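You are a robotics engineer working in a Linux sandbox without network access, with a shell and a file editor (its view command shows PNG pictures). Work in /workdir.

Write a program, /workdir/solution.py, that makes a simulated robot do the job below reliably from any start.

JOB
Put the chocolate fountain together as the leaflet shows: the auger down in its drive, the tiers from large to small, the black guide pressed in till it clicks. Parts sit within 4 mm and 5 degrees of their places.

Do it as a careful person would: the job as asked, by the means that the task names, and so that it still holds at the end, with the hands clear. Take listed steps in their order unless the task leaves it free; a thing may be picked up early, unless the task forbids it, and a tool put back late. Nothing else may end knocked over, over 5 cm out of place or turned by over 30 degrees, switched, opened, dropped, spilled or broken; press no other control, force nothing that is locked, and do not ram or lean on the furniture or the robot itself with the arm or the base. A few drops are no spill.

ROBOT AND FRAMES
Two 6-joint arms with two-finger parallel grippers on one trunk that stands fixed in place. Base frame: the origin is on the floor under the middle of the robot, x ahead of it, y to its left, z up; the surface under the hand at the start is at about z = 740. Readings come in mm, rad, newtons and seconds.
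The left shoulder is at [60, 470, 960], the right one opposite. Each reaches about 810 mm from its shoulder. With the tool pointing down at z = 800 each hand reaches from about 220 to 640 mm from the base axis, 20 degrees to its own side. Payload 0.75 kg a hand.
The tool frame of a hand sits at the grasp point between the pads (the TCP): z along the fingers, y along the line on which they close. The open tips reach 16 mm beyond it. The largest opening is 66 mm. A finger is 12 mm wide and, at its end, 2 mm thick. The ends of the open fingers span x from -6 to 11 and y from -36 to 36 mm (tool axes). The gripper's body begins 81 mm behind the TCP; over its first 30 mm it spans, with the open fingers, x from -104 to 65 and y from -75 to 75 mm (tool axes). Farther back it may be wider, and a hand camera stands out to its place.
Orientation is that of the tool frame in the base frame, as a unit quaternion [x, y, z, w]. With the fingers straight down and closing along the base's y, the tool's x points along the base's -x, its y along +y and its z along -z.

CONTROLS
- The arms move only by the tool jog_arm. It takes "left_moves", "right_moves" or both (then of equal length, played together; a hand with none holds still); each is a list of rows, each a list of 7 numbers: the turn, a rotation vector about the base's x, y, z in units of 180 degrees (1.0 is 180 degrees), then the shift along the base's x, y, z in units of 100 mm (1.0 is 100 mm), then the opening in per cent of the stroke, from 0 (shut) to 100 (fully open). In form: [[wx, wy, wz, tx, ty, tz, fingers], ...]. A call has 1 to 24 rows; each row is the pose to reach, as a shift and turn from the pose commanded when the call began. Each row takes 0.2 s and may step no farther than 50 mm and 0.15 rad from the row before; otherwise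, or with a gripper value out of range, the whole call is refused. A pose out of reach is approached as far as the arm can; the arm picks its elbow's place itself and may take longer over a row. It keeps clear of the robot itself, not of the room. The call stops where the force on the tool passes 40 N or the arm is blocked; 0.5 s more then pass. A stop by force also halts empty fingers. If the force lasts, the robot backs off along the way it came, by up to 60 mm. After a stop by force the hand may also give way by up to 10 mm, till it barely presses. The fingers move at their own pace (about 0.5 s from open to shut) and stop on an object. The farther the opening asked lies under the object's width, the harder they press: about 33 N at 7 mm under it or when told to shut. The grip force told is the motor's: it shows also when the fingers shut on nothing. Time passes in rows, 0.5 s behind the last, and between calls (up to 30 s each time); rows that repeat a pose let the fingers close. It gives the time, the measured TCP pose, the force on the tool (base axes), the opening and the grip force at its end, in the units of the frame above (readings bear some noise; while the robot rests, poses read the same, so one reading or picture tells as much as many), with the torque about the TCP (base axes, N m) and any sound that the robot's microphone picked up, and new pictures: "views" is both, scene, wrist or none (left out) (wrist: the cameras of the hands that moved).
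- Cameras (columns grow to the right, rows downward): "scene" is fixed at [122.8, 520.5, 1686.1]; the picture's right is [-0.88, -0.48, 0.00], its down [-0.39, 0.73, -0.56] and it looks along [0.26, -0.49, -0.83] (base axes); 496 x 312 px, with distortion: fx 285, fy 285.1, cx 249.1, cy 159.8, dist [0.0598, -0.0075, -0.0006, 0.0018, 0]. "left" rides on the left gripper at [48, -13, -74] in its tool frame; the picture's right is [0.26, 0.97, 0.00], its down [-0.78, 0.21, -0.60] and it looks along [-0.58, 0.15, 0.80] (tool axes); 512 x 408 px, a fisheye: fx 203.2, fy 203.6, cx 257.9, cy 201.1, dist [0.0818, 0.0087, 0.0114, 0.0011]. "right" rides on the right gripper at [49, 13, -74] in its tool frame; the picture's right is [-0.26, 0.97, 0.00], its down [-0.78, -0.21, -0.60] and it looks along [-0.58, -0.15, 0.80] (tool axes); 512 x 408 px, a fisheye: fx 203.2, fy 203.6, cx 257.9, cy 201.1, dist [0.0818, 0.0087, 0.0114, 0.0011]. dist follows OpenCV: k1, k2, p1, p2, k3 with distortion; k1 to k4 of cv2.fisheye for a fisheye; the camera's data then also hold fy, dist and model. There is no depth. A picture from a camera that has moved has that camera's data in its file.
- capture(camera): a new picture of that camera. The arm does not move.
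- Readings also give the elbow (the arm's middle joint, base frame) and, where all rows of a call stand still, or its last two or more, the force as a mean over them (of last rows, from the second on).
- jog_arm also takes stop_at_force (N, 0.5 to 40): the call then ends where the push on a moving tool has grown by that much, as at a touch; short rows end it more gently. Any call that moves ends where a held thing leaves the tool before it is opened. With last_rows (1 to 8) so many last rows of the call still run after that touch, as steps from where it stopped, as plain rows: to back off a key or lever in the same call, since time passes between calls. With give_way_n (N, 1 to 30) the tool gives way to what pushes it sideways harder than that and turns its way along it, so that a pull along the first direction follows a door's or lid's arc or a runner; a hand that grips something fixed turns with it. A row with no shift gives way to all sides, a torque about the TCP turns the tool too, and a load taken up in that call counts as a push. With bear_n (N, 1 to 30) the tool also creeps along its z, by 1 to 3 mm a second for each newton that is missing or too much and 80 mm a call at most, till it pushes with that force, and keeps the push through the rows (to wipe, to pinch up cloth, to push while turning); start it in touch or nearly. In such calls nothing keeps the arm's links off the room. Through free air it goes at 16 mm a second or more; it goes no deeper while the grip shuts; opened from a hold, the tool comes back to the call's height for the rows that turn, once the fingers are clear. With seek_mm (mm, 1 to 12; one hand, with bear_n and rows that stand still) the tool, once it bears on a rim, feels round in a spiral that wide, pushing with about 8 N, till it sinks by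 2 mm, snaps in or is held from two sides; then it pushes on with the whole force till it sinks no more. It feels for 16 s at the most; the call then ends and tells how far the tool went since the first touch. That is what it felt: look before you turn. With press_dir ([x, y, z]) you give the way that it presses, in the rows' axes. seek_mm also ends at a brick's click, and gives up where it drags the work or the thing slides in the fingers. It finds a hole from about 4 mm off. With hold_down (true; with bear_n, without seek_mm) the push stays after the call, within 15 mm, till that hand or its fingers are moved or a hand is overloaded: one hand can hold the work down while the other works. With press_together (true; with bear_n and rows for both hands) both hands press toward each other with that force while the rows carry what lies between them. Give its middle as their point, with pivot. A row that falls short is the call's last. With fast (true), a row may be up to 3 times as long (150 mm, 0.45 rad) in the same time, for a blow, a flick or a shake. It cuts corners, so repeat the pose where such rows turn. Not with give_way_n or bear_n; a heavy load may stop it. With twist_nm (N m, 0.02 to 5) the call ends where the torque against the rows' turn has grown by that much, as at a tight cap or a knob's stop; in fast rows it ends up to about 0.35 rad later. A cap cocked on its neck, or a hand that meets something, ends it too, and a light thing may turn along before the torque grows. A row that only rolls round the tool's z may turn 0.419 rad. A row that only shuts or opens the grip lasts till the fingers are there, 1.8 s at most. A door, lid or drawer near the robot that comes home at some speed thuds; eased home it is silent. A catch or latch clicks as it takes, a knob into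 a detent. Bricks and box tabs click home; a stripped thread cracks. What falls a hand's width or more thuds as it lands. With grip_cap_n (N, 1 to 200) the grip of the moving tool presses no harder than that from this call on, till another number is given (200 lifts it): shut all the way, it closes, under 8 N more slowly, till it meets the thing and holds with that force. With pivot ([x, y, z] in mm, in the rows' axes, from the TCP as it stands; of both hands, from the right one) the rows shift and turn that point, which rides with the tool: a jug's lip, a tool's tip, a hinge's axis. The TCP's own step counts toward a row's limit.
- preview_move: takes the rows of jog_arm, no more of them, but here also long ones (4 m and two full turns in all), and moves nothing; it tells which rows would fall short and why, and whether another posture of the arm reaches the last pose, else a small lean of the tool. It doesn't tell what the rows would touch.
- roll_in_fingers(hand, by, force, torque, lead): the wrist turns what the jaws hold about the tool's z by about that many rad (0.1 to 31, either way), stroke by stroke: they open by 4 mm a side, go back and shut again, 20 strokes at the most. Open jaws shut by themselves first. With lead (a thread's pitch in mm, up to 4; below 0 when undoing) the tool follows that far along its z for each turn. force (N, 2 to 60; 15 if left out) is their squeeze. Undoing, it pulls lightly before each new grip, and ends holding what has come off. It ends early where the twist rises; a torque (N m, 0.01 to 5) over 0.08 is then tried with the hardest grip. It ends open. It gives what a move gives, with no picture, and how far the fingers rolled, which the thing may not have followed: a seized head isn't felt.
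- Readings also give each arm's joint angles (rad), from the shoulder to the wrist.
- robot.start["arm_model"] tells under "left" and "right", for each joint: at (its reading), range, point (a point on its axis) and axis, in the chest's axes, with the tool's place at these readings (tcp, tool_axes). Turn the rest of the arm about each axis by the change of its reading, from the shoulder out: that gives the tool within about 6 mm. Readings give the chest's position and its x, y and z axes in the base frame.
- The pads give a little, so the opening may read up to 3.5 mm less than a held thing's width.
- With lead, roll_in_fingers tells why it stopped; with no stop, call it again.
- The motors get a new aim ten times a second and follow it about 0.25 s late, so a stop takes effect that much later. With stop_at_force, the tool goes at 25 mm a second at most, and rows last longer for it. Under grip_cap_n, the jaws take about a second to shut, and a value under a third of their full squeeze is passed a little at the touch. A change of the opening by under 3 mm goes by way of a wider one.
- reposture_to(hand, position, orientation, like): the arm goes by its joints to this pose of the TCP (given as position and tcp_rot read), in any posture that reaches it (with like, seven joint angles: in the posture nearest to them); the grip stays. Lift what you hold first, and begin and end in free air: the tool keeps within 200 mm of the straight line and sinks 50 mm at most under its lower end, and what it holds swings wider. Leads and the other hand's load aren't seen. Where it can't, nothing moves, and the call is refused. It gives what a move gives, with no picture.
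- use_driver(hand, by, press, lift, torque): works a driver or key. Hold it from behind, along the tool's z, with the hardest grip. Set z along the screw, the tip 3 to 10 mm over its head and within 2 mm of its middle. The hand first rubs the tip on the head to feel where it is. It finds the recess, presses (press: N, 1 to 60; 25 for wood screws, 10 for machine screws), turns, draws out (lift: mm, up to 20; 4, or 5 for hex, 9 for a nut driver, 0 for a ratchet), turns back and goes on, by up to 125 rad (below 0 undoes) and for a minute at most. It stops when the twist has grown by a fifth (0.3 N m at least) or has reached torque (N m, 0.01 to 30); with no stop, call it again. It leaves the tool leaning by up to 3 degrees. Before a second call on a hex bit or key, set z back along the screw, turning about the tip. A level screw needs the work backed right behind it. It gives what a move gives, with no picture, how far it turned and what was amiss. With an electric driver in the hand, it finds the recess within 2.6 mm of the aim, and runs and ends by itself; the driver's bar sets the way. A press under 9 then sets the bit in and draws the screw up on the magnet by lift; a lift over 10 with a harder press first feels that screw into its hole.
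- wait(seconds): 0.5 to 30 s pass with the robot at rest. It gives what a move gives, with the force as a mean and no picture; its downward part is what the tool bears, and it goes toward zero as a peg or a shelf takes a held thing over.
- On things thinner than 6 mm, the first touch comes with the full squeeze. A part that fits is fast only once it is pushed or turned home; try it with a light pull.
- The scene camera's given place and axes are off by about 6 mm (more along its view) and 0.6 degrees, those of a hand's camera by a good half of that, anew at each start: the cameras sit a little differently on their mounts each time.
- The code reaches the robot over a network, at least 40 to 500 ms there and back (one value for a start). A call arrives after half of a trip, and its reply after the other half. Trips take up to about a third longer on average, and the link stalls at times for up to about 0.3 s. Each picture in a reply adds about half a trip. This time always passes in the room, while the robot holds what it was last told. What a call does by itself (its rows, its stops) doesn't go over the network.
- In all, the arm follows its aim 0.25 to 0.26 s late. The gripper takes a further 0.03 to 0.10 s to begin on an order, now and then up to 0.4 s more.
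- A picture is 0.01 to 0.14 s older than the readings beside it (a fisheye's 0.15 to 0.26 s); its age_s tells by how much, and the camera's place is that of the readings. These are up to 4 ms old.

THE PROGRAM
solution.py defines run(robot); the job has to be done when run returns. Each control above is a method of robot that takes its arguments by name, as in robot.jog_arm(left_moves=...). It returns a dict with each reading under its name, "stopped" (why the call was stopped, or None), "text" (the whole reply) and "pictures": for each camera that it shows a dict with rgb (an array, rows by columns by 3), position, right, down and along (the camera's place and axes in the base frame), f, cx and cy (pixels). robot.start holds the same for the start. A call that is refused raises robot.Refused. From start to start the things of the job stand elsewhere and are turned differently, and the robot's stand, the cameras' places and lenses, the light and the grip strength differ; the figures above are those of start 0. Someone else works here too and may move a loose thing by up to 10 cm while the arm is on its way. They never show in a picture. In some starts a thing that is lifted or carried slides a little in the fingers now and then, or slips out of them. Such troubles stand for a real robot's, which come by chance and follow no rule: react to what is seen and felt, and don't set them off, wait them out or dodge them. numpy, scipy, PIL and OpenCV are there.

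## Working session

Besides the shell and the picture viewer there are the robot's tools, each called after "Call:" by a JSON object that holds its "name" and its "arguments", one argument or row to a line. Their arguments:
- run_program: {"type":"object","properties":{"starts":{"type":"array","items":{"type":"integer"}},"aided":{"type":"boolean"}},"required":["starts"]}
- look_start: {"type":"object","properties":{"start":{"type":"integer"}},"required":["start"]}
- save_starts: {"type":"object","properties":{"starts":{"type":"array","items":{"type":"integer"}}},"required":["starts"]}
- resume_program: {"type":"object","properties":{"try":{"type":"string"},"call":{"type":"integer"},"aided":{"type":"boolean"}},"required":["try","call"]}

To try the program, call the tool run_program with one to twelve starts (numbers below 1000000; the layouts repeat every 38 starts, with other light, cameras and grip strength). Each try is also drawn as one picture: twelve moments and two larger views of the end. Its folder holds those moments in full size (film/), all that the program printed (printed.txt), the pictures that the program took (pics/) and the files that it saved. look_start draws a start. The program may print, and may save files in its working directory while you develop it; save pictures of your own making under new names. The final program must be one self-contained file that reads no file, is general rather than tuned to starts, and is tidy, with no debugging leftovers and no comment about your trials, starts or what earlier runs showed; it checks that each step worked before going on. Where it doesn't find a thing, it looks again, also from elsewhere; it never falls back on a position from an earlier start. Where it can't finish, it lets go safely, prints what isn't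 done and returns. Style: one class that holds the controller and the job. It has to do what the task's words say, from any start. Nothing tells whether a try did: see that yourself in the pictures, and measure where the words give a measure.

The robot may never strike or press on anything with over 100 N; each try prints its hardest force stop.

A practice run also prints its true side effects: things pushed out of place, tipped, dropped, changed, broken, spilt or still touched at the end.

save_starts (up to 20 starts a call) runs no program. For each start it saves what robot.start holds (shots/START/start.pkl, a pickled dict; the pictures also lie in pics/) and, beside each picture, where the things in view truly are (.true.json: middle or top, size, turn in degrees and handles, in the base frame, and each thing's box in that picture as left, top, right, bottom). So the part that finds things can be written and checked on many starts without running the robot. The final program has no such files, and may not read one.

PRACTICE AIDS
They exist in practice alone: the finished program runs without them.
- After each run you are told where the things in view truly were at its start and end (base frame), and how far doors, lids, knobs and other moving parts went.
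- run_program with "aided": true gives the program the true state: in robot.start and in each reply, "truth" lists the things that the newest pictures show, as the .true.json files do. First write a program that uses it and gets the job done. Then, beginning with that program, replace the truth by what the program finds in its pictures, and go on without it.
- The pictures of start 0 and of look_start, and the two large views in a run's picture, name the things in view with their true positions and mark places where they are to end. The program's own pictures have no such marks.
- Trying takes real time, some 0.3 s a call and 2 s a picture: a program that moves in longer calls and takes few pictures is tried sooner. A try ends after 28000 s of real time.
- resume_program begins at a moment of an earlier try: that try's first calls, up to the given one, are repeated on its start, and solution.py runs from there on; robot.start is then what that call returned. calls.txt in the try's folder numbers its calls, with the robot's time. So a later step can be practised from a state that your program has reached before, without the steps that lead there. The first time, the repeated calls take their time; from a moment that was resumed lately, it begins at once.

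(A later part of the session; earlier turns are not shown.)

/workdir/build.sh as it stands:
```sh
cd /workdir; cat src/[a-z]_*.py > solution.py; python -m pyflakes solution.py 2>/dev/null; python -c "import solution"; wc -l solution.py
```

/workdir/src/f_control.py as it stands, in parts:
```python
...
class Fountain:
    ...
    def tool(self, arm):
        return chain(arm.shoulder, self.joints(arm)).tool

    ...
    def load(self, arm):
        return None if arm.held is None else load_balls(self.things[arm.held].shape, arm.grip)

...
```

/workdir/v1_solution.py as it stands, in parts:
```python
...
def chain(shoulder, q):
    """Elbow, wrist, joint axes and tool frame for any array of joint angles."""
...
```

```bash
cd /workdir && cat src/i_survey.py src/j_job.py; cat dev.py devsol.py mock.py ed.py
```

```text
    # ------------------------------------------------------------ finding the things

    def overlook(self, arm, x, y, z, azimuth, pitch):
        """Shots from a pose over this arm's half of the board, or from as near to that as it can get."""
        place = carry(self.things["board"].frame, (x, y * arm.side, z))
        places = place + np.linspace(0, 0.5, 11)[:, None] * (arm.shoulder - place) * [1, 1, 0]
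        q = joints_for(arm.shoulder, pose(attitude(-arm.side * np.radians(azimuth), np.radians(pitch)), places))
        arm.opening = STROKE
        return [] if self.travel_to_any(arm, q[joint_room(q) > 0.15]) is None else self.photograph(arm)

    def look_round(self, stray=0.0):
        """Shots of the whole board by both hands, from the usual poses or so far astray of them."""
        shots = []
        for view in OVERLOOKS:
            for arm in self.arms:
                shots += self.overlook(arm, *(view + stray * self.random.uniform(-1, 1, 5) * [50, 60, 0, 20, 8]))
            shots.append(self.shot_of(self.robot.capture(camera="scene")["pictures"]["scene"]))
        return shots

    def fit_board(self, shots):
        """Fit the board and the arms' joint offsets to the outline of the wood."""
        woods = [wood_only(shot) for shot in shots]
        self.measure([shot for shot in woods if shot.arm is None], {"board": (20, 0, 0.03)}, 20, 0.5)
        for arm in self.arms:
            self.measure([shot for shot in woods if shot.arm is arm], {"board": (0.1, 0, 0)}, 45, 5)
        self.measure(woods, {"board": (8, 0, 0.01)}, 12, 4)
        self.measure(shots, {"board": (3, 0, 0.005)}, 0, 2)
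        return self.things["board"].support > 0.55

    def free_places(self, name, step, beyond):
        """A grid over the board and so far beyond it, but for where other things stand."""
        x, y = np.mgrid[-180 - beyond:181 + beyond:step, -420 - beyond:421 + beyond:step].reshape(2, -1)
        places = carry(self.things["board"].frame, np.c_[x, y, 0 * x])
        for other, thing in self.things.items():
            if other not in (name, "board") and thing.frame[2, 2] > 0.9:
                places = places[length(local(thing.frame, places)[:, :2]) > thing.shape.radius + 8]
        return places

    def find(self, name, shots):
        """Look for a thing that stands upright anywhere on the board."""
        board, shape, places = self.things["board"].frame, SHAPES[name], self.free_places(name, 5, 10)
        others = list(self.things.values())
        scores = sweep(shots, [edge_field(shot, 1.5, others) for shot in shots], shape, board[:3, :3], places)
        if name == "guide":
            scores += 15 * darkness(shots, places + 14 * UP, others) - 15
        if scores.max() > 8:
            self.things[name] = body(shape, pose(board[:3, :3], places[scores.argmax()]))
            if name == "holder" and "auger" not in self.done:
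                self.things["auger"] = body(SHAPES["auger"], self.things[name].frame @ AUGER_IN_HOLDER)

    def find_knob(self, shots):
        """Turn the base so that its knob lies where the shots show it: its drive is turned likewise."""
        base = self.things["base"]
        frames = base.frame @ pose(spin(2, np.radians(np.arange(0, 360, 2)))) @ KNOB_PLACE
        scores = darkness(shots, frames[:, :3, 3] + 6 * frames[:, :3, 2], self.things.values())
        knob = body(KNOB, frames[(np.roll(scores, 1) + scores + np.roll(scores, -1)).argmax()])
        for thing in shots + [base]:
            thing.free = {}
        knob.free = {"turn": 0.06 * twists(knob.frame, UP, base.frame[:3, 3])}
        fit_outlines(shots, [knob, base], 3)
        base.frame = pose((knob.frame @ inverse(KNOB_PLACE))[:3, :3], base.frame[:3, 3])
        return knob.support > 0.4 and knob.count > 8

    def find_things(self, shots):
        """Find whatever is not known yet, and fit all loose things and the arms' joint offsets together."""
        hands = [shot for shot in shots if shot.arm]
        fixed = self.done if len(self.done) > 1 else []

        def refine(doubt, search):
            self.measure(shots, {name: (doubt, 0, 0.003 * doubt * (SHAPES[name].profile is None))
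                                 for name in self.things if name not in fixed}, search, doubt)

        for name in SEARCH_ORDER:
            if name not in self.things:
                self.find(name, hands)
            if name in ("large", "guide"):
                refine(3, 4)
        refine(1.5, 0)
        self.things = {name: thing for name, thing in self.things.items()
                       if name in fixed + ["board"] or thing.support > 0.4}
        self.keyed = self.keyed or "base" in self.things and self.find_knob(hands)

    def survey(self):
        """Find all things that are not assembled yet, and look again from elsewhere while any is missing."""
        self.keep_out = (OVER_BOARD,)
        self.things = {name: thing for name, thing in self.things.items() if name in self.done + ["board"]}
        for attempt in range(3):
            shots = self.look_round(min(attempt, 1))
            if self.fit_board(shots):
                self.find_things(shots)
            if self.keyed and len(self.things) == len(SHAPES):
                break
        self.keep_out = ()

    def begin(self):
        pictures = self.robot.start["pictures"]
        for arm in self.arms:
            self.calibrate_mount(arm)
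        shots = [self.shot_of(pictures["scene"])] + [self.shot_of(pictures[arm.name], arm) for arm in self.arms]
        self.things["board"] = body(SHAPES["board"], find_board(shots))
        self.survey()

    # ------------------------------------------------------------ the job

    def advance(self, name):
        """Take the next step with a part: take it, fit it, or pass it to the other hand."""
        holder = next((arm for arm in self.arms if arm.held), None)
        if name not in self.things or "base" not in self.things:
            raise Trouble(f"the {name} or the base is nowhere to be seen")
        if holder:
            ways = self.ways_to(holder, self.seat(name), self.rise(name), name == "auger")
            if ways and ways[0][0] < DETOUR:
                return self.fit(holder, [frame for _, frame in ways[:4]])
            self.pass_on(holder)
            if not holder.held:
                return None
        takers = [arm for arm in self.arms if arm is not holder]
        plans = [self.plan(arm, name, self.things[name].frame, [self.joints(holder)] if holder else []) for arm in takers]
        best = np.argmin([cost for cost, _ in plans])
        if plans[best][1] is None:
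            raise Trouble(f"the {name} is out of reach")
        return self.pick(takers[best], name, plans[best][1])

    def draw_back(self, arm):
        """Open an empty hand that is shut, and take it up and away from whatever it is near."""
        if arm.opening == 0:
            self.set_fingers(arm, min(arm.width + 24, STROKE))
        for back, up in ((50, 0), (30, 0), (0, 120), (0, 60)):
            goal = shifted(backed(self.tool(arm), back), up * UP)
            q = joints_for(arm.shoulder, np.array([self.tool(arm), goal]))
            gaps = self.clearance(arm, q, arm.width)
            if joint_room(q[1]) > 0 and np.abs(q[1] - q[0]).max() < 0.8 and gaps[1] > min(gaps[0], 15) and (
                    gaps[0] < 20 if back else goal[2, 3] < BOARD_TOP + 300):
                self.line(arm, goal, 12)

    def recover(self, name):
        """After a mishap: draw a held part clear, or draw the empty hands back and look for the part."""
        self.note(self.robot.wait(seconds=1.0))
        for arm in self.arms:
            if arm.held and not self.grips(arm, name):
                arm.held = None
        for arm in self.arms:
            if not arm.held:
                self.draw_back(arm)
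        for arm in self.arms:
            if arm.held:
                self.lift(arm, 0)
                return self.measure(self.photograph(arm), {name: (3, 3, 0.1)}, 20)
        if name not in self.things or not self.over_seat(name) or not self.inspect(name):
            self.survey()

    def install(self, name):
        mishaps, upset = 0, False
        for _ in range(30):
            try:
                if upset:
                    self.recover(name)
                else:
                    self.advance(name)
                upset = False
            except (Trouble, self.robot.Refused) as trouble:
                print(f"{name}: {trouble}")
                mishaps, upset = mishaps + 1, True
            if name in self.done or mishaps > 6:
                break
        return name in self.done

    def finish(self):
        """Set down what is still held and take both hands clear."""
        for step in (self.set_down, self.draw_back, self.park):
            for arm in self.arms:
                try:
                    step(arm)
                except (Trouble, self.robot.Refused) as trouble:
                    print(f"while clearing the {arm.name} hand: {trouble}")

    def run(self):
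        try:
            self.begin()
        except (Trouble, self.robot.Refused) as trouble:
            print(f"survey: {trouble}")
        for name in PARTS:
            if not self.install(name):
                break
        self.finish()
        left = [name for name in PARTS if name not in self.done]
        print("Not fitted: " + ", ".join(left) if left else "The fountain is assembled and its guide has clicked.")


def run(robot):
    Fountain(robot).run()
from lib import *
import traceback
LOG=open('log.txt','a') if '/runs/' in os.getcwd() else None
def log(*a):
    if LOG: print(*a,file=LOG,flush=True)
class Counted:
    def __init__(s,robot): s.r=robot; s.n=0; s.start=robot.start; s.Refused=robot.Refused; s.last=robot.start; s.truth={}
    def __getattr__(s,k):
        def call(**kw):
            s.n+=1; o=getattr(s.r,k)(**kw); s.last=o
            if o.get('truth'): s.truth.update({NAMES[t['name']]:t for t in (o['truth']['things'] if isinstance(o['truth'],dict) else o['truth'])})
            extra={a:b for a,b in o.items() if a not in('text','pictures','truth','stopped','t','taken','stops so far') and not a.startswith(('left_','right_','chest','stopped')) and 'joints allow' not in a}
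            if extra or o.get('stopped'): log('  [%d %s t=%s]'%(s.n,k,o.get('t')),o.get('stopped'),str(extra)[:300])
            return o
        return call
def traced(name,show):
    def f(s,*a,**k):
        log(f'{name} #{s.robot.n} ',show(s,*a,**k)); return getattr(Fountain,name)(s,*a,**k)
    return f
class Dev(Fountain):
    n=0
    def __init__(s,robot,state=None):
        if state is None: super().__init__(Counted(robot))
        else:
            d=load(state); s.robot=Counted(robot); s.robot.n=d['n']; s.__dict__.update(d['rest']); s.things=thaw(d['things'],False); s.note(s.robot.r.wait(seconds=.5)); s.robot.n+=1
    def mark(s,tag):
        pickle.dump(dict(n=s.robot.n,rest={k:v for k,v in s.__dict__.items() if k not in('robot','things')},things=freeze(s.things)),open(f'state_{tag}.pkl','wb')); log('mark',tag,s.robot.n)
    def keep(s,shots,tag='',before=None):
        pickle.dump(dict(tag=tag,shots=[bare(x) for x in shots],things=freeze(s.things),arms=s.arms,before=before,truth=dict(s.robot.truth)),open('look%03d.pkl'%s.n,'wb')); s.n+=1
    def measure(s,shots,doubts,*a,**k):
        snap=dict(things=freeze(s.things),arms=copy.deepcopy(s.arms),args=(doubts,a,k))
        before={n:s.things[n].frame if all(x.held!=n for x in s.arms) else [s.tool(x)@x.grip for x in s.arms if x.held==n][0] for n in doubts}
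        r=super().measure(shots,doubts,*a,**k); s.keep(shots,list(doubts),snap)
        if doubts: log('  look',s.n-1,*[f"{n} {s.things[n].support:.2f}/{s.things[n].count} d{twist_between(before[n],s.things[n].frame)[:3]} tilt{np.degrees(s.things[n].frame[:2,2])}" for n in list(doubts)[:2]])
        return r
    pick=traced('pick',lambda s,arm,name,tool:f"{name} {arm.name} pitch {np.degrees(np.arccos(-tool[2,2])):.0f} az {np.degrees(np.arctan2(tool[1,2],tool[0,2])):.0f} at {s.things[name].frame[:3,3]}")
    pass_on=traced('pass_on',lambda s,arm:arm.name)
    fit=traced('fit',lambda s,arm,ways:f"{arm.held} {arm.name} width {arm.width}")
    thread=traced('thread',lambda s,arm,gate:gate)
    let_go=traced('let_go',lambda s,arm:f"{arm.held} {arm.width}")
    def drive(s,arm,path,learn=True,*a,**k):
        r=super().drive(arm,path,learn,*a,**k)
        if arm.held and not learn and length(s.miss(arm)[:2])<15: log('    ->',len(path),s.miss(arm),'F',arm.force,'w',arm.width)
        return r
    def watch(s,arm,points,*a,**k):
        ok=super().watch(arm,points,*a,**k); log('  watch',ok,(s.tool(arm)@arm.mount)[:3,3]-points.mean(0)); return ok
    def look_round(s,*a):
        shots=super().look_round(*a); s.nsurvey=getattr(s,'nsurvey',0)+1
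        pickle.dump(dict(shots=[bare(x) for x in shots],arms=s.arms,things=freeze(s.things),done=s.done,scene=s.scene,truth=dict(s.robot.truth)),open(f'survey{s.nsurvey}.pkl','wb')); return shots
    def survey(s):
        super().survey(); T={n:true_frame(n,t) for n,t in (s.robot.truth or truth(start_number())).items() if n in SHAPES}
        log('SURVEY',s.nsurvey,'keyed',s.keyed,'yaw %.1f'%(57*twist_between(T['base'],s.things['base'].frame)[5]) if 'base' in s.things else '','missing',[n for n in SHAPES if n not in s.things],*[f"{n[:4]} {length(t.frame[:3,3]-T[n][:3,3]):.0f}:{t.support:.2f}" for n,t in s.things.items() if n in T])
    def advance(s,name):
        try: return super().advance(name)
        except Trouble as e: log('TROUBLE',name,e); raise
    def inspect(s,name):
        ok=super().inspect(name); M=inverse(s.seat(name))@s.things[name].seen; log('  INSPECT',name,name in s.done,M[:3,3],'tilt %.1f sup %.2f/%d'%(np.degrees(np.arccos(min(1,M[2,2]))),s.things[name].support,s.things[name].count)); return ok
    def recover(s,name):
        log('recover',name,s.robot.n)
        try: return super().recover(name)
        except Trouble as e: log('TROUBLE',name,'(recover)',e); raise
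    def install(s,name):
        try: ok=super().install(name)
        except BaseException as e: log(traceback.format_exc()); log('TROUBLE',name,'CRASH',repr(e)); print('CRASH',name,repr(e)); ok=False
        if not ok: log('TROUBLE',name,'FAILED'); s.mark('fail'); return ok
        t=s.robot.truth.get(name,{}); log('SEATED',name,{k:t.get(k) for k in('centre','tilt','foot_top_z','yaw')})
        s.mark(name); log('wall',round(time.time()-T0),'cpu',round(time.process_time())); return ok
T0=time.time()
import sys; sys.path.insert(0,'/workdir')
from dev import *
def run(robot):
    Dev(robot).run()
from lib import *
import sys
class Stub:
    Refused=KeyError
    def __init__(s,S): s.start=S
    def wait(s,**k): return None
class Mock(Fountain):
    def note(s,r): return super().note(r) if r else r
    def drive(s,arm,path,learn=True,force=None):
        arm.read=np.array(path[-1]); arm.width=arm.width if arm.opening==0 else arm.opening
        if force is not None: s.clicked=True
    def set_fingers(s,arm,o,**k): arm.opening=min(o,STROKE); arm.width=arm.opening or max(s.span(arm,s.cur)-1.3,2)
    def photograph(s,*a): return []
    def measure(s,*a,**k):
        for t in s.things.values(): t.support=.8
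        for a in s.arms:
            if a.held: s.things[a.held].frame=s.tool(a)@a.grip
    def survey(s): pass
    def begin(s): pass
    def install(s,n): s.cur=n; r=super().install(n); s.out.append('|' if r else 'FAIL '+n); return r
    def pick(s,arm,name,tool): s.cur=name; s.out.append(name[:2]+arm.name[0].upper()); return super().pick(arm,name,tool)
    def watch(s,*a,**k):
        ok=super().watch(*a,**k)
        if not ok: s.out.append('nowatch')
        return ok
def mock(st,noise=5,seed=0,cls=Mock,edit=None):
    f=cls(Stub(load(f'/workdir/shots/{st}/start.pkl'))); f.out=[]; r=np.random.default_rng(st+100*seed); d=np.r_[r.normal(size=2)*noise,0]
    f.things={n:body(SHAPES[n],shifted(true_frame(n,t),d)) for n,t in truth(st).items() if n in SHAPES}
    for a in f.arms: a.read=joints_for(a.shoulder,pose(attitude(0,.2),(340,a.side*160,1090)))
    if edit: edit(f)
    import io,contextlib; b=io.StringIO(); t0=time.time()
    with contextlib.redirect_stdout(b): f.run()
    print(st,*f.out,sorted(set(b.getvalue().split('\n')[:-2])) or '',round(time.time()-t0),flush=True); return f
if __name__=='__main__':
    for st in eval(sys.argv[1]): mock(st,seed=int(sys.argv[2]) if len(sys.argv)>2 else 0)
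def sub(f,a,b,n=1):
    f='/workdir/src/'+[x for x in __import__('os').listdir('/workdir/src') if x.startswith(f+'_')][0] if len(f)==1 else f
    s=open(f).read(); assert a in s,(f,a); open(f,'w').write(s.replace(a,b) if n==0 else s.replace(a,b,n))
def between(f,a,b,new):
    f='/workdir/src/'+[x for x in __import__('os').listdir('/workdir/src') if x.startswith(f+'_')][0] if len(f)==1 else f
    s=open(f).read(); i=s.index(a); j=s.index(b,i+1) if b else len(s); open(f,'w').write(s[:i]+new+s[j:])
```

```bash
cd /workdir && sed -i 's/^    def survey(s): pass/    def survey(s): pass\n    def spot(s,*a): pass/' mock.py && sh build.sh && time python mock.py "[0,3,13,20]" && cp devsol.py solution.py && cat summ.py lib.py off.py e7.py
```

```text
1430 solution.py
0 baL | coR | auR auL | laR laL | miL | smL | crL | guL |  10
3 baL | coL | auR auL | laR laL | miL | smL | crL | guR guL |  10
13 baL | coL | auR auL | laR laL | miL | smL | crL | guL |  8
20 baL | coL | auR auL | laR laL | miL | smL | crL | guL |  9
import sys,glob,re
for d in sorted(glob.glob(f'/workdir/runs/{sys.argv[1]}_start*'),key=lambda d:int(d.split('start')[1])):
    L=open(d+'/log.txt').read().split('\n'); out=[]; cur=None; feel=0; thr=0
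    for l in L:
        if l.startswith('pick'): out.append(l.split()[3][0].upper())
        if l.startswith('    -> 14 '): feel+=1
        if l.startswith('SEATED'):
            m=re.search(r"'foot_top_z': \[(\d+)",l); out.append(f"{l.split()[1][:3]}{m.group(1) if m else ''}"+(f'~{feel}' if feel else '')+' |'); feel=0
        if l.startswith('TROUBLE'): out.append('\n    !'+re.sub(r'stopped in row \d+ \(\w+ hand\): |; the commanded.*|\(the readings.*','',l[8:])+'\n   ')
        if l.startswith('SURVEY'): out.append('S'+l.split()[1]+(' unkeyed' if 'False' in l else '')+''.join(re.findall(r"missing (\[.+?\])",l.replace('[]','')))+' '.join(['']+[f'{a}{b}' for a,b in re.findall(r"(\w+) (\d+):",l) if int(b)>12]+[f'yaw{y}' for y in re.findall(r"yaw (\S+)",l) if abs(float(y))>2.5]))
        if l.startswith('LOCATE'): out.append('@'+''.join(re.findall(r"'centre': (\[.*?\])|$",l)[:1])+' tilt'+''.join(re.findall(r"'tilt': (\d+)",l)))
        if "'heard'" in l: out.append('<'+re.search(r"'heard': '(.*?)'",l).group(1)+'>')
    print(d.split('start')[1],' '.join(out),[l for l in L if l.startswith('wall')][-1:])
# dev: load all src parts into one namespace
import glob as _g, pickle, json
_src=''.join(open(_f).read() for _f in sorted(_g.glob('/workdir/src/[a-z]_*.py')))
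import linecache as _lc; _lc.cache['<src>']=(len(_src),None,_src.splitlines(True),'<src>')
exec(compile(_src,'<src>','exec'))
np.set_printoptions(linewidth=200,suppress=True,precision=1)
NAMES={'fountain base':'base','fountain basin':'basin','fountain column':'column','fountain auger':'auger','large tier':'large','middle tier':'middle','small tier':'small','fountain crown':'crown','auger guide':'guide','walnut serving board':'board','auger holder':'holder','fountain leaflet':'leaflet'}
def load(f): return pickle.load(open(f,'rb'))
def save(f,im): cv2.imwrite(f,im[...,::-1])
def truth(st):
    T={}
    for c in ['scene','left','right']:
        for t in json.load(open(f'/workdir/shots/{st%38}/pics/000_{c}.true.json'))['things']: T[NAMES[t['name']]]=t
    return T
def tile(ims,cols):
    while len(ims)%cols: ims=ims+[0*ims[0]]
    return np.vstack([np.hstack(ims[k:k+cols]) for k in range(0,len(ims),cols)])
def dark_mask(shot):
    g=cv2.GaussianBlur(shot.rgb.max(2),(0,0),1.5)<62
    g=cv2.morphologyEx(g.astype(np.uint8),cv2.MORPH_OPEN,np.ones((7,7),np.uint8))
    n,lab=cv2.connectedComponents(g); keep=set(lab[330:].ravel()); keep.discard(0)
    shot.depth*=cv2.dilate(np.isin(lab,list(keep)).astype(np.uint8),np.ones((7,7),np.uint8))==0
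def overlay(shot,bodies,size=600,focus=None,pad=15,gamma=0.7,box=None,spacing=4,flip=True):
    cols=[(0,255,0),(255,0,255),(0,255,255),(255,255,0),(255,80,0),(0,100,255)]
    U=[project(shot,visible_edges(shot,b.frame,b,bodies,spacing)[0]) if getattr(b,'only',None) in (None,shot) else np.zeros((0,2)) for b in bodies]
    if box is not None: c,half=np.array(box[:2]),box[2]
    elif focus is None or not sum(len(U[i]) for i in focus): c,half=np.array(shot.rgb.shape[1::-1])/2,shot.rgb.shape[1]/2
    else: uv=np.vstack([U[i] for i in focus]); c=(uv.min(0)+uv.max(0))/2; half=(uv.max(0)-uv.min(0)).max()/2+pad
    s=size/(2*half)*(-1 if flip and shot.fisheye else 1); A=np.array([[s,0,size/2-s*c[0]],[0,s,size/2-s*c[1]]])
    im=cv2.warpAffine((255*(shot.rgb/255.)**gamma).astype(np.uint8),A,(size,size),flags=cv2.INTER_CUBIC)
    for k,uv in enumerate(U):
        for p in uv@A[:,:2].T+A[:,2]: cv2.circle(im,(int(p[0]*16),int(p[1]*16)),17,cols[k%6],-1,cv2.LINE_AA,4)
    return im

def true_frame(name,t):
    if name=='board': return pose(spin(2,np.radians(t['yaw']+90)),t['centre'][:2]+[754])
    F=pose(spin(2,np.radians(t['yaw'])),t['centre'][:2]+[t['foot_top_z'][0]])
    return F@pose(EYE,(0,5,0)) if name=='base' else F
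import os,re,copy,time
def start_number(): return int(re.search(r'start(\d+)',os.getcwd()).group(1))
def freeze(things): return {n:(t.frame.copy(),getattr(t,'seen',t.frame).copy(),t.support,t.count) for n,t in things.items()}
def thaw(d,seen=True):
    out={}
    for n,(f,s,sup,c) in d.items(): out[n]=body(SHAPES[n],s if seen else f); out[n].support=sup; out[n].count=c
    return out
def bare(shot):
    s=copy.copy(shot); s.arm=shot.arm and SimpleNamespace(**vars(shot.arm)); s.image=None; s.depth=np.minimum(shot.depth,6e4).astype(np.uint16); return s
def revive(s):
    s.image=cv2.GaussianBlur((s.rgb.astype(np.float32)/255)**2.2,(0,0),0.6); s.depth=s.depth.astype(np.float32); return s
from dev import *
def offline(st,run='025'):
    d=load(glob.glob(f'/workdir/runs/{run}_start{st}/survey.pkl')[0]); S=load(f'/workdir/shots/{st%38}/start.pkl')
    f=Fountain(SimpleNamespace(start=S)); f.arms=d['arms']; shots=[revive(s) for s in d['shots']]
    for s in shots:
        if not hasattr(s,'arm'): s.arm=None
    f.scene=shots[0].frame; f.things={'board':body(SHAPES['board'],d['board'])}
    return f,shots,{n:true_frame(n,t) for n,t in truth(st).items() if n in SHAPES}
import glob
def replay(path):
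    d=load(path); f=Fountain.__new__(Fountain); b=d['before']; f.arms=b['arms']; f.things=thaw(b['things'],False); f.done=['base']; f.scene=np.eye(4)
    shots=[revive(s) for s in d['shots']]
    for s in shots: s.arm=s.arm and [a for a in f.arms if a.name==s.arm.name][0]
    return f,shots,b['args'],d
def surveyed(path):
    d=load(path); f=Fountain.__new__(Fountain); f.arms=d['arms']; f.things=thaw(d['things'],False); f.done=d['done']; f.scene=d['scene']; f.keyed=False; f.random=np.random.default_rng(0); f.keep_out=()
    for a in f.arms: a.drift=.5
    shots=[revive(s) for s in d['shots']]
    for s in shots: s.arm=s.arm and [a for a in f.arms if a.name==s.arm.name][0]
    return f,shots,d['truth']
from off import *
import sys
def cands(f,name,shots,tilts,spread=2.5):
    shape=SHAPES[name]; known=[t for n,t in f.things.items() if n!=name]
    fields=[edge_field(s,spread,known) for s in shots]; P=f.free_places(name,10,160); P=P[local(f.things['board'].frame,P)[:,0]>-230]; P=np.vstack([P,P-14*UP]); out=[]
    for t in tilts:
        for yaw in np.linspace(0,2*np.pi,24 if t>30 else 8,endpoint=False):
            F=tipped(name,t,yaw); s=sweep(shots,fields,shape,F[:3,:3],P+F[:3,3]); out.append((s.max(),t,np.degrees(yaw),shifted(F,P[s.argmax()])))
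    return sorted(out,key=lambda o:-o[0])
if __name__=='__main__':
  for run,name,tilts in [(sys.argv[1],sys.argv[2],eval(sys.argv[3]))]:
    for k in (1,2):
        f,shots,T=surveyed(f'runs/{run}/survey{k}.pkl'); f.things={n:t for n,t in f.things.items() if n in f.done+['board']}; f.fit_board(shots); f.find_things(shots); t0=time.time()
        c=cands(f,name,[s for s in shots if s.arm]+shots[2:3],tilts); print(run,k,name in f.things and f.things[name].support,round(time.time()-t0),truth(int(run.split('start')[1]))[name]['centre'])
        for s,t,y,F in c[:5]: print('   %.0f'%s,t,round(y),carry(F,SHAPES[name].middle))
real	0m37.540s
user	0m36.124s
sys	0m1.596s
```

Call:
{"name": "run_program", "arguments": {
  "starts": [165,203,241,279,53,55,56,58,59,60,61,62],
  "aided": true
}}

```text
start 165: the program ran to its end; ended at 995 s after 493 calls; force stops 0; side effects: none; picture: runs/030_start165/film.png
truly, at the start (base frame, mm): fountain base middle [580.0, 195.0, 802.0], turned -89.0 degrees; fountain basin middle [493.0, 502.0, 773.0], turned 1.0 degrees; fountain column middle [587.0, 44.0, 846.0], turned 151.0 degrees; fountain auger middle [581.0, -120.0, 861.0], turned -89.0 degrees; large tier middle [442.0, -212.0, 775.0], turned -86.0 degrees; middle tier middle [404.0, 37.0, 772.0], turned 89.0 degrees; small tier middle [426.0, 290.0, 771.0], turned -162.0 degrees; fountain crown middle [329.0, 428.0, 768.0], turned 48.0 degrees; auger guide middle [363.0, 134.0, 771.0], turned 80.0 degrees; auger holder middle [581.0, -120.0, 776.0], turned -89.0 degrees; walnut serving board middle [500.0, 193.0, 747.0], turned -89.0 degrees
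truly, at the end (base frame, mm): fountain base middle [580.0, 195.0, 802.0], turned -89.0 degrees; fountain basin middle [586.0, 195.0, 848.0], turned -12.0 degrees; fountain column middle [586.0, 195.0, 924.0], turned 136.0 degrees; large tier middle [587.0, 195.0, 903.0], turned -43.0 degrees; middle tier middle [587.0, 195.0, 945.0], turned 90.0 degrees; small tier middle [586.0, 195.0, 984.0], turned -119.0 degrees; fountain crown middle [586.0, 195.0, 1019.0], turned -35.0 degrees; auger guide middle [588.0, 198.0, 1031.0], turned 58.0 degrees
The fountain is assembled and its guide has clicked.

start 203: the program ran to its end; ended at 1071 s after 510 calls; force stops 0; side effects: none; picture: runs/030_start203/film.png
truly, at the start (base frame, mm): fountain base middle [580.0, 195.0, 802.0], turned -89.0 degrees; fountain basin middle [493.0, 502.0, 773.0], turned 1.0 degrees; fountain column middle [587.0, 44.0, 846.0], turned 151.0 degrees; fountain auger middle [581.0, -120.0, 861.0], turned -89.0 degrees; large tier middle [442.0, -212.0, 775.0], turned -86.0 degrees; middle tier middle [404.0, 37.0, 772.0], turned 89.0 degrees; small tier middle [426.0, 290.0, 771.0], turned -162.0 degrees; fountain crown middle [329.0, 428.0, 768.0], turned 48.0 degrees; auger guide middle [363.0, 134.0, 771.0], turned 80.0 degrees; walnut serving board middle [501.0, 193.0, 747.0], turned -89.0 degrees; auger holder middle [581.0, -120.0, 776.0], turned -89.0 degrees
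truly, at the end (base frame, mm): fountain base middle [580.0, 194.0, 802.0], turned -89.0 degrees; fountain basin middle [586.0, 194.0, 848.0], turned -12.0 degrees; fountain column middle [586.0, 194.0, 924.0], turned 135.0 degrees; large tier middle [587.0, 194.0, 903.0], turned -43.0 degrees; middle tier middle [587.0, 194.0, 945.0], turned 89.0 degrees; small tier middle [587.0, 194.0, 984.0], turned -117.0 degrees; fountain crown middle [587.0, 194.0, 1019.0], turned -36.0 degrees; auger guide middle [589.0, 197.0, 1031.0], turned 57.0 degrees
basin: the basin is not where it was expected
The fountain is assembled and its guide has clicked.

start 241: the program ran to its end; ended at 873 s after 493 calls; force stops 0; side effects: none; picture: runs/030_start241/film.png
truly, at the start (base frame, mm): fountain base middle [580.0, 195.0, 802.0], turned -89.0 degrees; fountain basin middle [493.0, 502.0, 773.0], turned 1.0 degrees; fountain column middle [587.0, 44.0, 846.0], turned 151.0 degrees; fountain auger middle [581.0, -120.0, 861.0], turned -89.0 degrees; large tier middle [442.0, -212.0, 775.0], turned -86.0 degrees; middle tier middle [404.0, 37.0, 772.0], turned 89.0 degrees; small tier middle [426.0, 290.0, 771.0], turned -162.0 degrees; fountain crown middle [329.0, 428.0, 768.0], turned 48.0 degrees; auger guide middle [363.0, 134.0, 771.0], turned 80.0 degrees; auger holder middle [581.0, -120.0, 776.0], turned -89.0 degrees; walnut serving board middle [501.0, 193.0, 747.0], turned -89.0 degrees
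truly, at the end (base frame, mm): fountain base middle [580.0, 194.0, 802.0], turned -89.0 degrees; fountain basin middle [586.0, 194.0, 848.0], turned -14.0 degrees; fountain column middle [587.0, 194.0, 924.0], turned 135.0 degrees; large tier middle [587.0, 193.0, 903.0], turned -43.0 degrees; middle tier middle [588.0, 194.0, 945.0], turned 90.0 degrees; small tier middle [587.0, 194.0, 984.0], turned -118.0 degrees; fountain crown middle [587.0, 194.0, 1019.0], turned -35.0 degrees; auger guide middle [589.0, 196.0, 1031.0], turned 50.0 degrees
The fountain is assembled and its guide has clicked.

start 279: the program ran to its end; ended at 900 s after 484 calls; force stops 0; side effects: none; picture: runs/030_start279/film.png
truly, at the start (base frame, mm): fountain base middle [580.0, 195.0, 802.0], turned -89.0 degrees; fountain basin middle [493.0, 502.0, 773.0], turned 1.0 degrees; fountain column middle [587.0, 44.0, 846.0], turned 151.0 degrees; fountain auger middle [581.0, -120.0, 861.0], turned -89.0 degrees; large tier middle [442.0, -212.0, 775.0], turned -86.0 degrees; middle tier middle [404.0, 37.0, 772.0], turned 89.0 degrees; small tier middle [426.0, 290.0, 771.0], turned -162.0 degrees; fountain crown middle [329.0, 428.0, 768.0], turned 48.0 degrees; auger guide middle [363.0, 134.0, 771.0], turned 80.0 degrees; auger holder middle [581.0, -120.0, 776.0], turned -89.0 degrees; walnut serving board middle [500.0, 193.0, 747.0], turned -89.0 degrees
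truly, at the end (base frame, mm): fountain base middle [580.0, 195.0, 802.0], turned -89.0 degrees; fountain basin middle [586.0, 194.0, 848.0], turned -18.0 degrees; fountain column middle [587.0, 194.0, 924.0], turned 136.0 degrees; large tier middle [587.0, 194.0, 903.0], turned -46.0 degrees; middle tier middle [587.0, 194.0, 945.0], turned 89.0 degrees; small tier middle [587.0, 194.0, 984.0], turned -117.0 degrees; fountain crown middle [587.0, 195.0, 1019.0], turned -29.0 degrees; auger guide middle [590.0, 197.0, 1031.0], turned 34.0 degrees
The fountain is assembled and its guide has clicked.

start 53: the program ran to its end; ended at 868 s after 448 calls; force stops 0; side effects: none; picture: runs/030_start53/film.png
truly, at the start (base frame, mm): fountain base middle [567.0, 219.0, 802.0], turned -87.0 degrees; fountain basin middle [552.0, 507.0, 773.0], turned -154.0 degrees; fountain column middle [632.0, 63.0, 846.0], turned -174.0 degrees; fountain auger middle [581.0, -96.0, 861.0], turned -87.0 degrees; large tier middle [425.0, -140.0, 775.0], turned -119.0 degrees; middle tier middle [395.0, 61.0, 772.0], turned 122.0 degrees; small tier middle [336.0, 209.0, 771.0], turned -165.0 degrees; fountain crown middle [322.0, 504.0, 768.0], turned -111.0 degrees; auger guide middle [438.0, 199.0, 771.0], turned -2.0 degrees; auger holder middle [581.0, -96.0, 776.0], turned -87.0 degrees; walnut serving board middle [487.0, 214.0, 747.0], turned -87.0 degrees
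truly, at the end (base frame, mm): fountain base middle [567.0, 219.0, 802.0], turned -87.0 degrees; fountain basin middle [573.0, 220.0, 848.0], turned 180.0 degrees; fountain column middle [573.0, 219.0, 924.0], turned -134.0 degrees; large tier middle [574.0, 219.0, 903.0], turned -112.0 degrees; middle tier middle [573.0, 219.0, 945.0], turned 129.0 degrees; small tier middle [574.0, 219.0, 984.0], turned 143.0 degrees; fountain crown middle [574.0, 219.0, 1019.0], turned 152.0 degrees; auger guide middle [577.0, 218.0, 1031.0], turned -15.0 degrees
The fountain is assembled and its guide has clicked.

start 55: the program ran to its end; ended at 916 s after 524 calls; force stops 0; side effects: none; picture: runs/030_start55/film.png
truly, at the start (base frame, mm): fountain base middle [570.0, 57.0, 802.0], turned -95.0 degrees; fountain basin middle [545.0, 398.0, 773.0], turned 58.0 degrees; fountain column middle [622.0, -103.0, 846.0], turned 170.0 degrees; fountain auger middle [539.0, -158.0, 861.0], turned -90.0 degrees; large tier middle [383.0, -188.0, 775.0], turned 94.0 degrees; middle tier middle [394.0, -31.0, 772.0], turned -101.0 degrees; small tier middle [328.0, 275.0, 771.0], turned 154.0 degrees; fountain crown middle [355.0, 472.0, 768.0], turned 139.0 degrees; auger guide middle [576.0, 208.0, 771.0], turned -110.0 degrees; auger holder middle [539.0, -158.0, 776.0], turned -90.0 degrees; walnut serving board middle [462.0, 157.0, 747.0], turned -90.0 degrees
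truly, at the end (base frame, mm): fountain base middle [570.0, 57.0, 802.0], turned -95.0 degrees; fountain basin middle [576.0, 57.0, 848.0], turned 5.0 degrees; fountain column middle [576.0, 56.0, 924.0], turned -142.0 degrees; large tier middle [577.0, 56.0, 903.0], turned 137.0 degrees; middle tier middle [576.0, 56.0, 945.0], turned -88.0 degrees; small tier middle [576.0, 56.0, 984.0], turned -114.0 degrees; fountain crown middle [576.0, 57.0, 1019.0], turned 16.0 degrees; auger guide middle [576.0, 53.0, 1031.0], turned -99.0 degrees
large: the left arm was stopped: stopped in row 10 (left hand): the held thing left the tool; the commanded pose is now the measured one
The fountain is assembled and its guide has clicked.

start 56: the program ran to its end; ended at 902 s after 519 calls; force stops 0; side effects: none; picture: runs/030_start56/film.png
truly, at the start (base frame, mm): fountain base middle [593.0, 51.0, 802.0], turned -72.0 degrees; fountain basin middle [538.0, 312.0, 773.0], turned 2.0 degrees; fountain column middle [595.0, -121.0, 846.0], turned 4.0 degrees; fountain auger middle [548.0, -205.0, 861.0], turned -90.0 degrees; large tier middle [388.0, -215.0, 775.0], turned -155.0 degrees; middle tier middle [381.0, -18.0, 772.0], turned -58.0 degrees; small tier middle [332.0, 253.0, 771.0], turned -110.0 degrees; fountain crown middle [365.0, 414.0, 768.0], turned 76.0 degrees; auger guide middle [384.0, 94.0, 771.0], turned 147.0 degrees; auger holder middle [548.0, -205.0, 776.0], turned -90.0 degrees; walnut serving board middle [473.0, 110.0, 747.0], turned -90.0 degrees
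truly, at the end (base frame, mm): fountain base middle [593.0, 51.0, 802.0], turned -72.0 degrees; fountain basin middle [598.0, 53.0, 848.0], turned 5.0 degrees; fountain column middle [599.0, 53.0, 924.0], turned 36.0 degrees; large tier middle [599.0, 53.0, 903.0], turned -115.0 degrees; middle tier middle [599.0, 53.0, 945.0], turned -47.0 degrees; small tier middle [598.0, 53.0, 984.0], turned -24.0 degrees; fountain crown middle [598.0, 53.0, 1019.0], turned 123.0 degrees; auger guide middle [595.0, 52.0, 1031.0], turned -160.0 degrees
basin: the basin is not where it was expected
The fountain is assembled and its guide has clicked.

start 58: the program ran to its end; ended at 1132 s after 532 calls; force stops 0; side effects: none; picture: runs/030_start58/film.png
truly, at the start (base frame, mm): fountain base middle [520.0, 129.0, 802.0], turned -89.0 degrees; fountain basin middle [521.0, 367.0, 773.0], turned -163.0 degrees; fountain column middle [499.0, -1.0, 846.0], turned -61.0 degrees; fountain auger middle [522.0, -186.0, 861.0], turned -89.0 degrees; large tier middle [333.0, -266.0, 775.0], turned 157.0 degrees; middle tier middle [334.0, -56.0, 772.0], turned -61.0 degrees; small tier middle [303.0, 256.0, 771.0], turned -171.0 degrees; fountain crown middle [281.0, 369.0, 768.0], turned -8.0 degrees; auger guide middle [396.0, 77.0, 771.0], turned 61.0 degrees; auger holder middle [522.0, -186.0, 776.0], turned -89.0 degrees; walnut serving board middle [440.0, 127.0, 747.0], turned -89.0 degrees
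truly, at the end (base frame, mm): fountain base middle [520.0, 129.0, 802.0], turned -89.0 degrees; fountain basin middle [526.0, 128.0, 848.0], turned -175.0 degrees; fountain column middle [526.0, 128.0, 924.0], turned -60.0 degrees; large tier middle [527.0, 128.0, 903.0], turned -132.0 degrees; middle tier middle [526.0, 128.0, 945.0], turned -38.0 degrees; small tier middle [527.0, 128.0, 984.0], turned -74.0 degrees; fountain crown middle [527.0, 128.0, 1019.0], turned 45.0 degrees; auger guide middle [528.0, 131.0, 1031.0], turned 76.0 degrees
middle: the left arm was stopped: stopped in row 8 (left hand): the held thing left the tool; the commanded pose is now the measured one
The fountain is assembled and its guide has clicked.

start 59: the program ran to its end; ended at 772 s after 445 calls; force stops 0; side effects: none; picture: runs/030_start59/film.png
truly, at the start (base frame, mm): fountain base middle [589.0, 11.0, 802.0], turned 19.0 degrees; fountain basin middle [558.0, 277.0, 773.0], turned 149.0 degrees; fountain column middle [601.0, -348.0, 846.0], turned -42.0 degrees; fountain auger middle [565.0, -271.0, 861.0], turned -89.0 degrees; large tier middle [421.0, -272.0, 775.0], turned -89.0 degrees; middle tier middle [413.0, -110.0, 772.0], turned -89.0 degrees; small tier middle [339.0, 148.0, 771.0], turned -95.0 degrees; fountain crown middle [431.0, 89.0, 768.0], turned 91.0 degrees; auger guide middle [319.0, 4.0, 771.0], turned 27.0 degrees; walnut serving board middle [487.0, 43.0, 747.0], turned -89.0 degrees; auger holder middle [566.0, -271.0, 776.0], turned -89.0 degrees
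truly, at the end (base frame, mm): fountain base middle [589.0, 10.0, 802.0], turned 19.0 degrees; fountain basin middle [587.0, 15.0, 848.0], turned 162.0 degrees; fountain column middle [588.0, 15.0, 924.0], turned -40.0 degrees; large tier middle [588.0, 16.0, 903.0], turned -34.0 degrees; middle tier middle [588.0, 15.0, 945.0], turned -79.0 degrees; small tier middle [588.0, 15.0, 984.0], turned -24.0 degrees; fountain crown middle [588.0, 15.0, 1019.0], turned 131.0 degrees; auger guide middle [588.0, 19.0, 1031.0], turned 83.0 degrees; auger holder middle [567.0, -271.0, 776.0], turned -89.0 degrees
The fountain is assembled and its guide has clicked.

start 60: the program ran to its end; ended at 851 s after 487 calls; force stops 0; side effects: none; picture: runs/030_start60/film.png
truly, at the start (base frame, mm): fountain base middle [575.0, 109.0, 802.0], turned -177.0 degrees; fountain basin middle [561.0, 345.0, 773.0], turned -69.0 degrees; fountain column middle [551.0, -30.0, 846.0], turned -141.0 degrees; fountain auger middle [533.0, -192.0, 861.0], turned -90.0 degrees; large tier middle [381.0, -248.0, 775.0], turned -113.0 degrees; middle tier middle [347.0, -16.0, 772.0], turned -30.0 degrees; small tier middle [316.0, 231.0, 771.0], turned -44.0 degrees; fountain crown middle [294.0, 396.0, 768.0], turned 38.0 degrees; auger guide middle [297.0, 105.0, 771.0], turned -67.0 degrees; auger holder middle [533.0, -192.0, 776.0], turned -90.0 degrees; walnut serving board middle [459.0, 124.0, 747.0], turned -90.0 degrees
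truly, at the end (base frame, mm): fountain base middle [575.0, 109.0, 802.0], turned -177.0 degrees; fountain basin middle [576.0, 104.0, 848.0], turned -71.0 degrees; fountain column middle [576.0, 104.0, 924.0], turned -132.0 degrees; large tier middle [577.0, 104.0, 903.0], turned -73.0 degrees; middle tier middle [577.0, 104.0, 945.0], turned 3.0 degrees; small tier middle [576.0, 103.0, 984.0], turned 35.0 degrees; fountain crown middle [576.0, 104.0, 1019.0], turned -64.0 degrees; auger guide middle [580.0, 105.0, 1031.0], turned 18.0 degrees
The fountain is assembled and its guide has clicked.

start 61: the program ran to its end; ended at 806 s after 470 calls; force stops 0; side effects: none; picture: runs/030_start61/film.png
truly, at the start (base frame, mm): fountain base middle [528.0, 53.0, 802.0], turned -109.0 degrees; fountain basin middle [510.0, 299.0, 773.0], turned -21.0 degrees; fountain column middle [574.0, -160.0, 846.0], turned 0.0 degrees; fountain auger middle [496.0, -258.0, 861.0], turned -90.0 degrees; large tier middle [326.0, -274.0, 775.0], turned 22.0 degrees; middle tier middle [314.0, -83.0, 772.0], turned 151.0 degrees; small tier middle [296.0, 184.0, 771.0], turned 119.0 degrees; fountain crown middle [297.0, 367.0, 768.0], turned 129.0 degrees; auger guide middle [360.0, 64.0, 771.0], turned -31.0 degrees; walnut serving board middle [419.0, 56.0, 747.0], turned -90.0 degrees; auger holder middle [496.0, -258.0, 776.0], turned -90.0 degrees
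truly, at the end (base frame, mm): fountain base middle [528.0, 53.0, 802.0], turned -109.0 degrees; fountain basin middle [533.0, 51.0, 848.0], turned -30.0 degrees; fountain column middle [533.0, 51.0, 924.0], turned 32.0 degrees; large tier middle [533.0, 51.0, 903.0], turned -35.0 degrees; middle tier middle [533.0, 51.0, 945.0], turned 162.0 degrees; small tier middle [533.0, 50.0, 984.0], turned -170.0 degrees; fountain crown middle [533.0, 50.0, 1019.0], turned -168.0 degrees; auger guide middle [534.0, 47.0, 1031.0], turned -66.0 degrees; auger holder middle [496.0, -258.0, 776.0], turned -90.0 degrees
The fountain is assembled and its guide has clicked.

start 62: the program ran to its end; ended at 1007 s after 557 calls; force stops 0; side effects: none; picture: runs/030_start62/film.png
truly, at the start (base frame, mm): fountain base middle [554.0, 95.0, 802.0], turned -89.0 degrees; fountain basin middle [530.0, 354.0, 773.0], turned 68.0 degrees; fountain column middle [597.0, -53.0, 846.0], turned -9.0 degrees; fountain auger middle [557.0, -220.0, 861.0], turned -89.0 degrees; large tier middle [408.0, -312.0, 775.0], turned -101.0 degrees; middle tier middle [370.0, -120.0, 772.0], turned 67.0 degrees; small tier middle [318.0, 298.0, 771.0], turned -62.0 degrees; fountain crown middle [346.0, 423.0, 768.0], turned -113.0 degrees; auger guide middle [361.0, 42.0, 771.0], turned -93.0 degrees; walnut serving board middle [474.0, 93.0, 747.0], turned -89.0 degrees; auger holder middle [557.0, -220.0, 776.0], turned -89.0 degrees
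truly, at the end (base frame, mm): fountain base middle [554.0, 95.0, 802.0], turned -89.0 degrees; fountain basin middle [559.0, 95.0, 848.0], turned 30.0 degrees; fountain column middle [559.0, 94.0, 924.0], turned -30.0 degrees; large tier middle [560.0, 94.0, 903.0], turned -73.0 degrees; middle tier middle [560.0, 94.0, 945.0], turned 98.0 degrees; small tier middle [560.0, 94.0, 984.0], turned -151.0 degrees; fountain crown middle [559.0, 94.0, 1019.0], turned -68.0 degrees; auger guide middle [557.0, 91.0, 1031.0], turned -117.0 degrees
basin: the basin is not where it was expected
column: the left arm was stopped: stopped in row 16 (left hand): the arm was blocked; the commanded pose is now the measured one
The fountain is assembled and its guide has clicked.
```

```bash
cd /workdir && python summ.py 030 && grep -n -B12 -A12 "blocked" runs/030_start62/log.txt | cut -c1-260 | head -80
```

```text
53 S1 L bas829 | L col832 | L aug837 | L lar883 | L mid927 | L sma967 | L cro1005 | L <snap> gui1014 | ['wall 926 cpu 49']
55 S1 L bas829 | R col832 | L aug837 | L 
    !large the left arm was stopped: the held thing left the tool
    S2 L lar883 | L mid927 | L sma967 | L cro1005 | L <snap> gui1014 | ['wall 1002 cpu 59']
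56 S1 L 
    !basin the basin is not where it was expected
    S2 L bas829 | R col832 | R L aug837 | R L lar883 | L mid927 | L sma967 | L cro1005 | L <snap> gui1014 | ['wall 989 cpu 66']
58 S1 L bas829 | L col832 | R L aug837 | R L lar883 | L 
    !middle the left arm was stopped: the held thing left the tool
    S2 L mid927 | L sma967 | L cro1005 | L <snap> gui1014 | ['wall 1129 cpu 68']
59 S1 L bas829 | R col832 | R aug837 | R lar883 | L mid927 | L sma967 | L cro1005 | L <snap> gui1014 | ['wall 885 cpu 50']
60 S1 L bas829 | L col832 | R L aug837 | R L lar883 | L mid927 | L sma967 | L cro1005 | L <snap> gui1014 | ['wall 961 cpu 60']
61 S1 L bas829 | R col832 | R aug837 | R lar883 | L mid927 | L sma967 | L cro1005 | L <snap> gui1014 | ['wall 915 cpu 51']
62 S1 L 
    !basin the basin is not where it was expected
    S2 L bas829 | L 
    !column the left arm was stopped: the arm was blocked
    col832 | R L aug837 | R L lar883 | L mid927 | L sma967 | L cro1005 | L <snap> gui1014 | ['wall 1066 cpu 74']
165 S1 L bas829 | L col832 | L aug837 | R L lar883 | L mid927 | L sma967 | L cro1005 | L <snap> gui1014 | ['wall 1024 cpu 51']
203 S1 L 
    !basin the basin is not where it was expected
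    S2 L bas829 | L col832 | L aug837 | R L lar883 | L mid927 | L sma967 | L cro1005 | L <snap> gui1014 | ['wall 1078 cpu 62']
241 S1 L bas829 | L col832 | L aug837 | R L lar883 | L mid927 | L sma967 | L cro1005 | L <snap> gui1014 | ['wall 955 cpu 52']
279 S1 L bas829 | L col832 | L aug837 | R L lar883 | L mid927 | L sma967 | L cro1005 | L <snap> gui1014 | ['wall 963 cpu 50']
37-    -> 1 [-0.2 -0.1  1.8] F [ 1.1 -0.7  0.1] w 2.4
38-let_go #93  basin 2.4
39-  look 23 basin 0.66/610 d[-0.8 -0.3  0.1] tilt[ 0.1 -0.1]
40-  INSPECT basin True [ 0.3 -0.9  0.1] tilt 0.2 sup 0.66/610
41-SEATED basin {'centre': [559.0, 94.0, 848.0], 'tilt': 0, 'foot_top_z': [829.0, 867.0], 'yaw': 30.0}
42-mark basin 98
43-wall 202 cpu 29
44-pick #98  column left pitch 65 az -65 at [598.  -42.3 754. ]
45-  look 24 column 0.73/156 d[-0.1  0.4  0.7] tilt[-0. -0.]
46-  look 25 column 0.82/197 d[-0.1  0.3  0.2] tilt[-0. -0.]
47-  look 26 column 0.81/365 d[ 1.8 -2.1  0.8] tilt[-0.   0.3]
48-fit #119  column left width 36.9
49:  [120 jog_arm t=231.3] stopped in row 16 (left hand): the arm was blocked; the commanded pose is now the measured one {}
50:TROUBLE column the left arm was stopped: stopped in row 16 (left hand): the arm was blocked; the commanded pose is now the measured one
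51-recover column 120
52-  look 27 column 0.83/365 d[-0.5  0.3  0.9] tilt[ 5.2 -4.8]
53-fit #123  column left width 36.9
54-  watch True [-181.7  -11.2   93.2]
55-  look 28 column 0.77/464 d[ 0.  -1.9  0.3] tilt[0.3 0.1] basin 0.65/447 d[-1.3 -0.7 -0. ] tilt[0. 0.]
56-thread #131  19
57-    -> 6 [-2.2  0.4 33.4] F [-4.9  1.8 -2.6] w 36.9
58-    -> 4 [-1.5 -0.8 23.2] F [ 3.  -1.3 -1.9] w 36.9
59-  look 29 column 0.76/510 d[ 0.1 -0.2 -0.4] tilt[-0.1 -0.1] basin 0.71/413 d[-0.2  0.3  0. ] tilt[0. 0.]
60-    -> 6 [-0.6  0.   9.1] F [-2.6  1.2 -2.2] w 36.9
61-    -> 5 [-0.   0.3 -0.6] F [ 1.3 -0.9 -1.6] w 36.9
62-    -> 1 [ 0.5  1.3 -1. ] F [ 2.6 -0.6  3. ] w 36.9
```

```bash
cd /workdir && cp -r src src_v2 && ls runs/030_start62 | head -30; sed -n 115,126p runs/030_start62/calls.txt | cut -c1-1500; cat sheet.py
```

```text
calls.txt
film
film.png
log.txt
look000.pkl
look001.pkl
look002.pkl
look003.pkl
look004.pkl
look005.pkl
look006.pkl
look007.pkl
look008.pkl
look009.pkl
look010.pkl
look011.pkl
look012.pkl
look013.pkl
look014.pkl
look015.pkl
look016.pkl
look017.pkl
look018.pkl
look019.pkl
look020.pkl
look021.pkl
look022.pkl
look023.pkl
look024.pkl
look025.pkl
115 221.8 s jog_arm
116 223.1 s jog_arm
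117 225.8 s jog_arm
118 226.9 s wait
119 227.0 s capture
120 231.3 s jog_arm
121 232.9 s wait
122 234.0 s wait
123 234.1 s capture
124 235.6 s reposture_to
125 239.8 s jog_arm
126 243.8 s jog_arm
from lib import *
import sys,glob
run=sorted(glob.glob(f'/workdir/runs/{sys.argv[1]}*'))[-1]; ims=[]; size=int(sys.argv[3]) if len(sys.argv)>3 else 400
for k in eval(sys.argv[2]):
    d=load(f'{run}/look{k:03d}.pkl'); B=thaw(d['things']); names=list(B)
    for s in d['shots']:
        im=overlay(revive(s),list(B.values()),size,focus=[names.index(n) for n in d['tag'][:1]] or None,pad=30,spacing=6); cv2.putText(im,f"{k} {s.arm and s.arm.name}",(4,16),0,.55,(255,0,0),2); ims.append(im)
save('/workdir/v/a.png',tile(ims,min(len(ims),1600//size)))
```

```bash
cd /workdir && cat > e9.py <<'E'
from off import *
np.set_printoptions(precision=2)
for k in (26,27,28):
    d=load(f'runs/030_start62/look{k:03d}.pkl')
    for a in d['arms']: print(k,a.name,a.read,a.offset,chain(a.shoulder,a.read).tool[:3,3], a.held, a.force)
print({n:v[0][:3,3] for n,v in d['things'].items()})
E
python e9.py; grep -n "blocked" runs/0[2-3]*/log.txt | cut -c1-200 | head
```

```text
26 left [-0.68  0.97  0.76 -0.94  0.48  1.08] [ 0.03  0.   -0.   -0.01  0.07  0.03] [592.82 -53.37 950.09] column [ 1.2 -1.7 -2.9]
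26 right [ 0.18 -0.54  1.9   0.08  1.38 -0.21] [ 0.01  0.    0.    0.01 -0.05 -0.  ] [ 321.57 -406.81 1127.55] None [ 0.4  0.4 -0.4]
27 left [-0.74  1.05  0.65 -0.56  0.48  0.64] [ 0.03  0.   -0.   -0.01  0.07  0.03] [582.69 -73.83 918.77] column [ 3.2 -1.9 -2. ]
27 right [ 0.18 -0.54  1.9   0.08  1.38 -0.21] [ 0.01  0.    0.    0.01 -0.05 -0.  ] [ 321.58 -406.82 1127.55] None [ 0.7 -0.1  0.3]
28 left [-0.39  0.63  1.12 -1.13  1.05  1.54] [ 0.03  0.   -0.   -0.01  0.06  0.03] [ 559.34   94.65 1022.76] column [ 4.3 -1.7 -2. ]
28 right [ 1.12  0.87  0.91 -0.99  1.01  2.1 ] [ 0.02  0.    0.    0.01 -0.05 -0.01] [467.12  52.11 936.67] None [-0.4 -1.4 -0.6]
{'board': array([472.03, 100.53, 754.  ]), 'base': array([557.24, 105.94, 754.01]), 'basin': array([555.9 , 105.21, 828.99]), 'large': array([ 415.87, -305.72,  754.  ]), 'holder': array([ 562.31, -210.41,  754.  ]), 'auger': array([ 562.46, -210.43,  758.  ]), 'column': array([558.1 , 106.35, 882.23]), 'middle': array([ 373.24, -114.26,  754.  ]), 'small': array([311.48, 302.29, 754.  ]), 'crown': array([336.38, 427.69, 754.  ]), 'guide': array([360.27,  51.47, 754.  ])}
runs/026_start23/log.txt:84:  [198 jog_arm t=383.8] stopped in row 11 (right hand): the arm was blocked; the commanded pose is now the measured one {}
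runs/026_start23/log.txt:85:TROUBLE auger (recover) the right arm was stopped: stopped in row 11 (right hand): the arm was blocked; the commanded pose is now the measured one
runs/030_start62/log.txt:49:  [120 jog_arm t=231.3] stopped in row 16 (left hand): the arm was blocked; the commanded pose is now the measured one {}
runs/030_start62/log.txt:50:TROUBLE column the left arm was stopped: stopped in row 16 (left hand): the arm was blocked; the commanded pose is now the measured one
```

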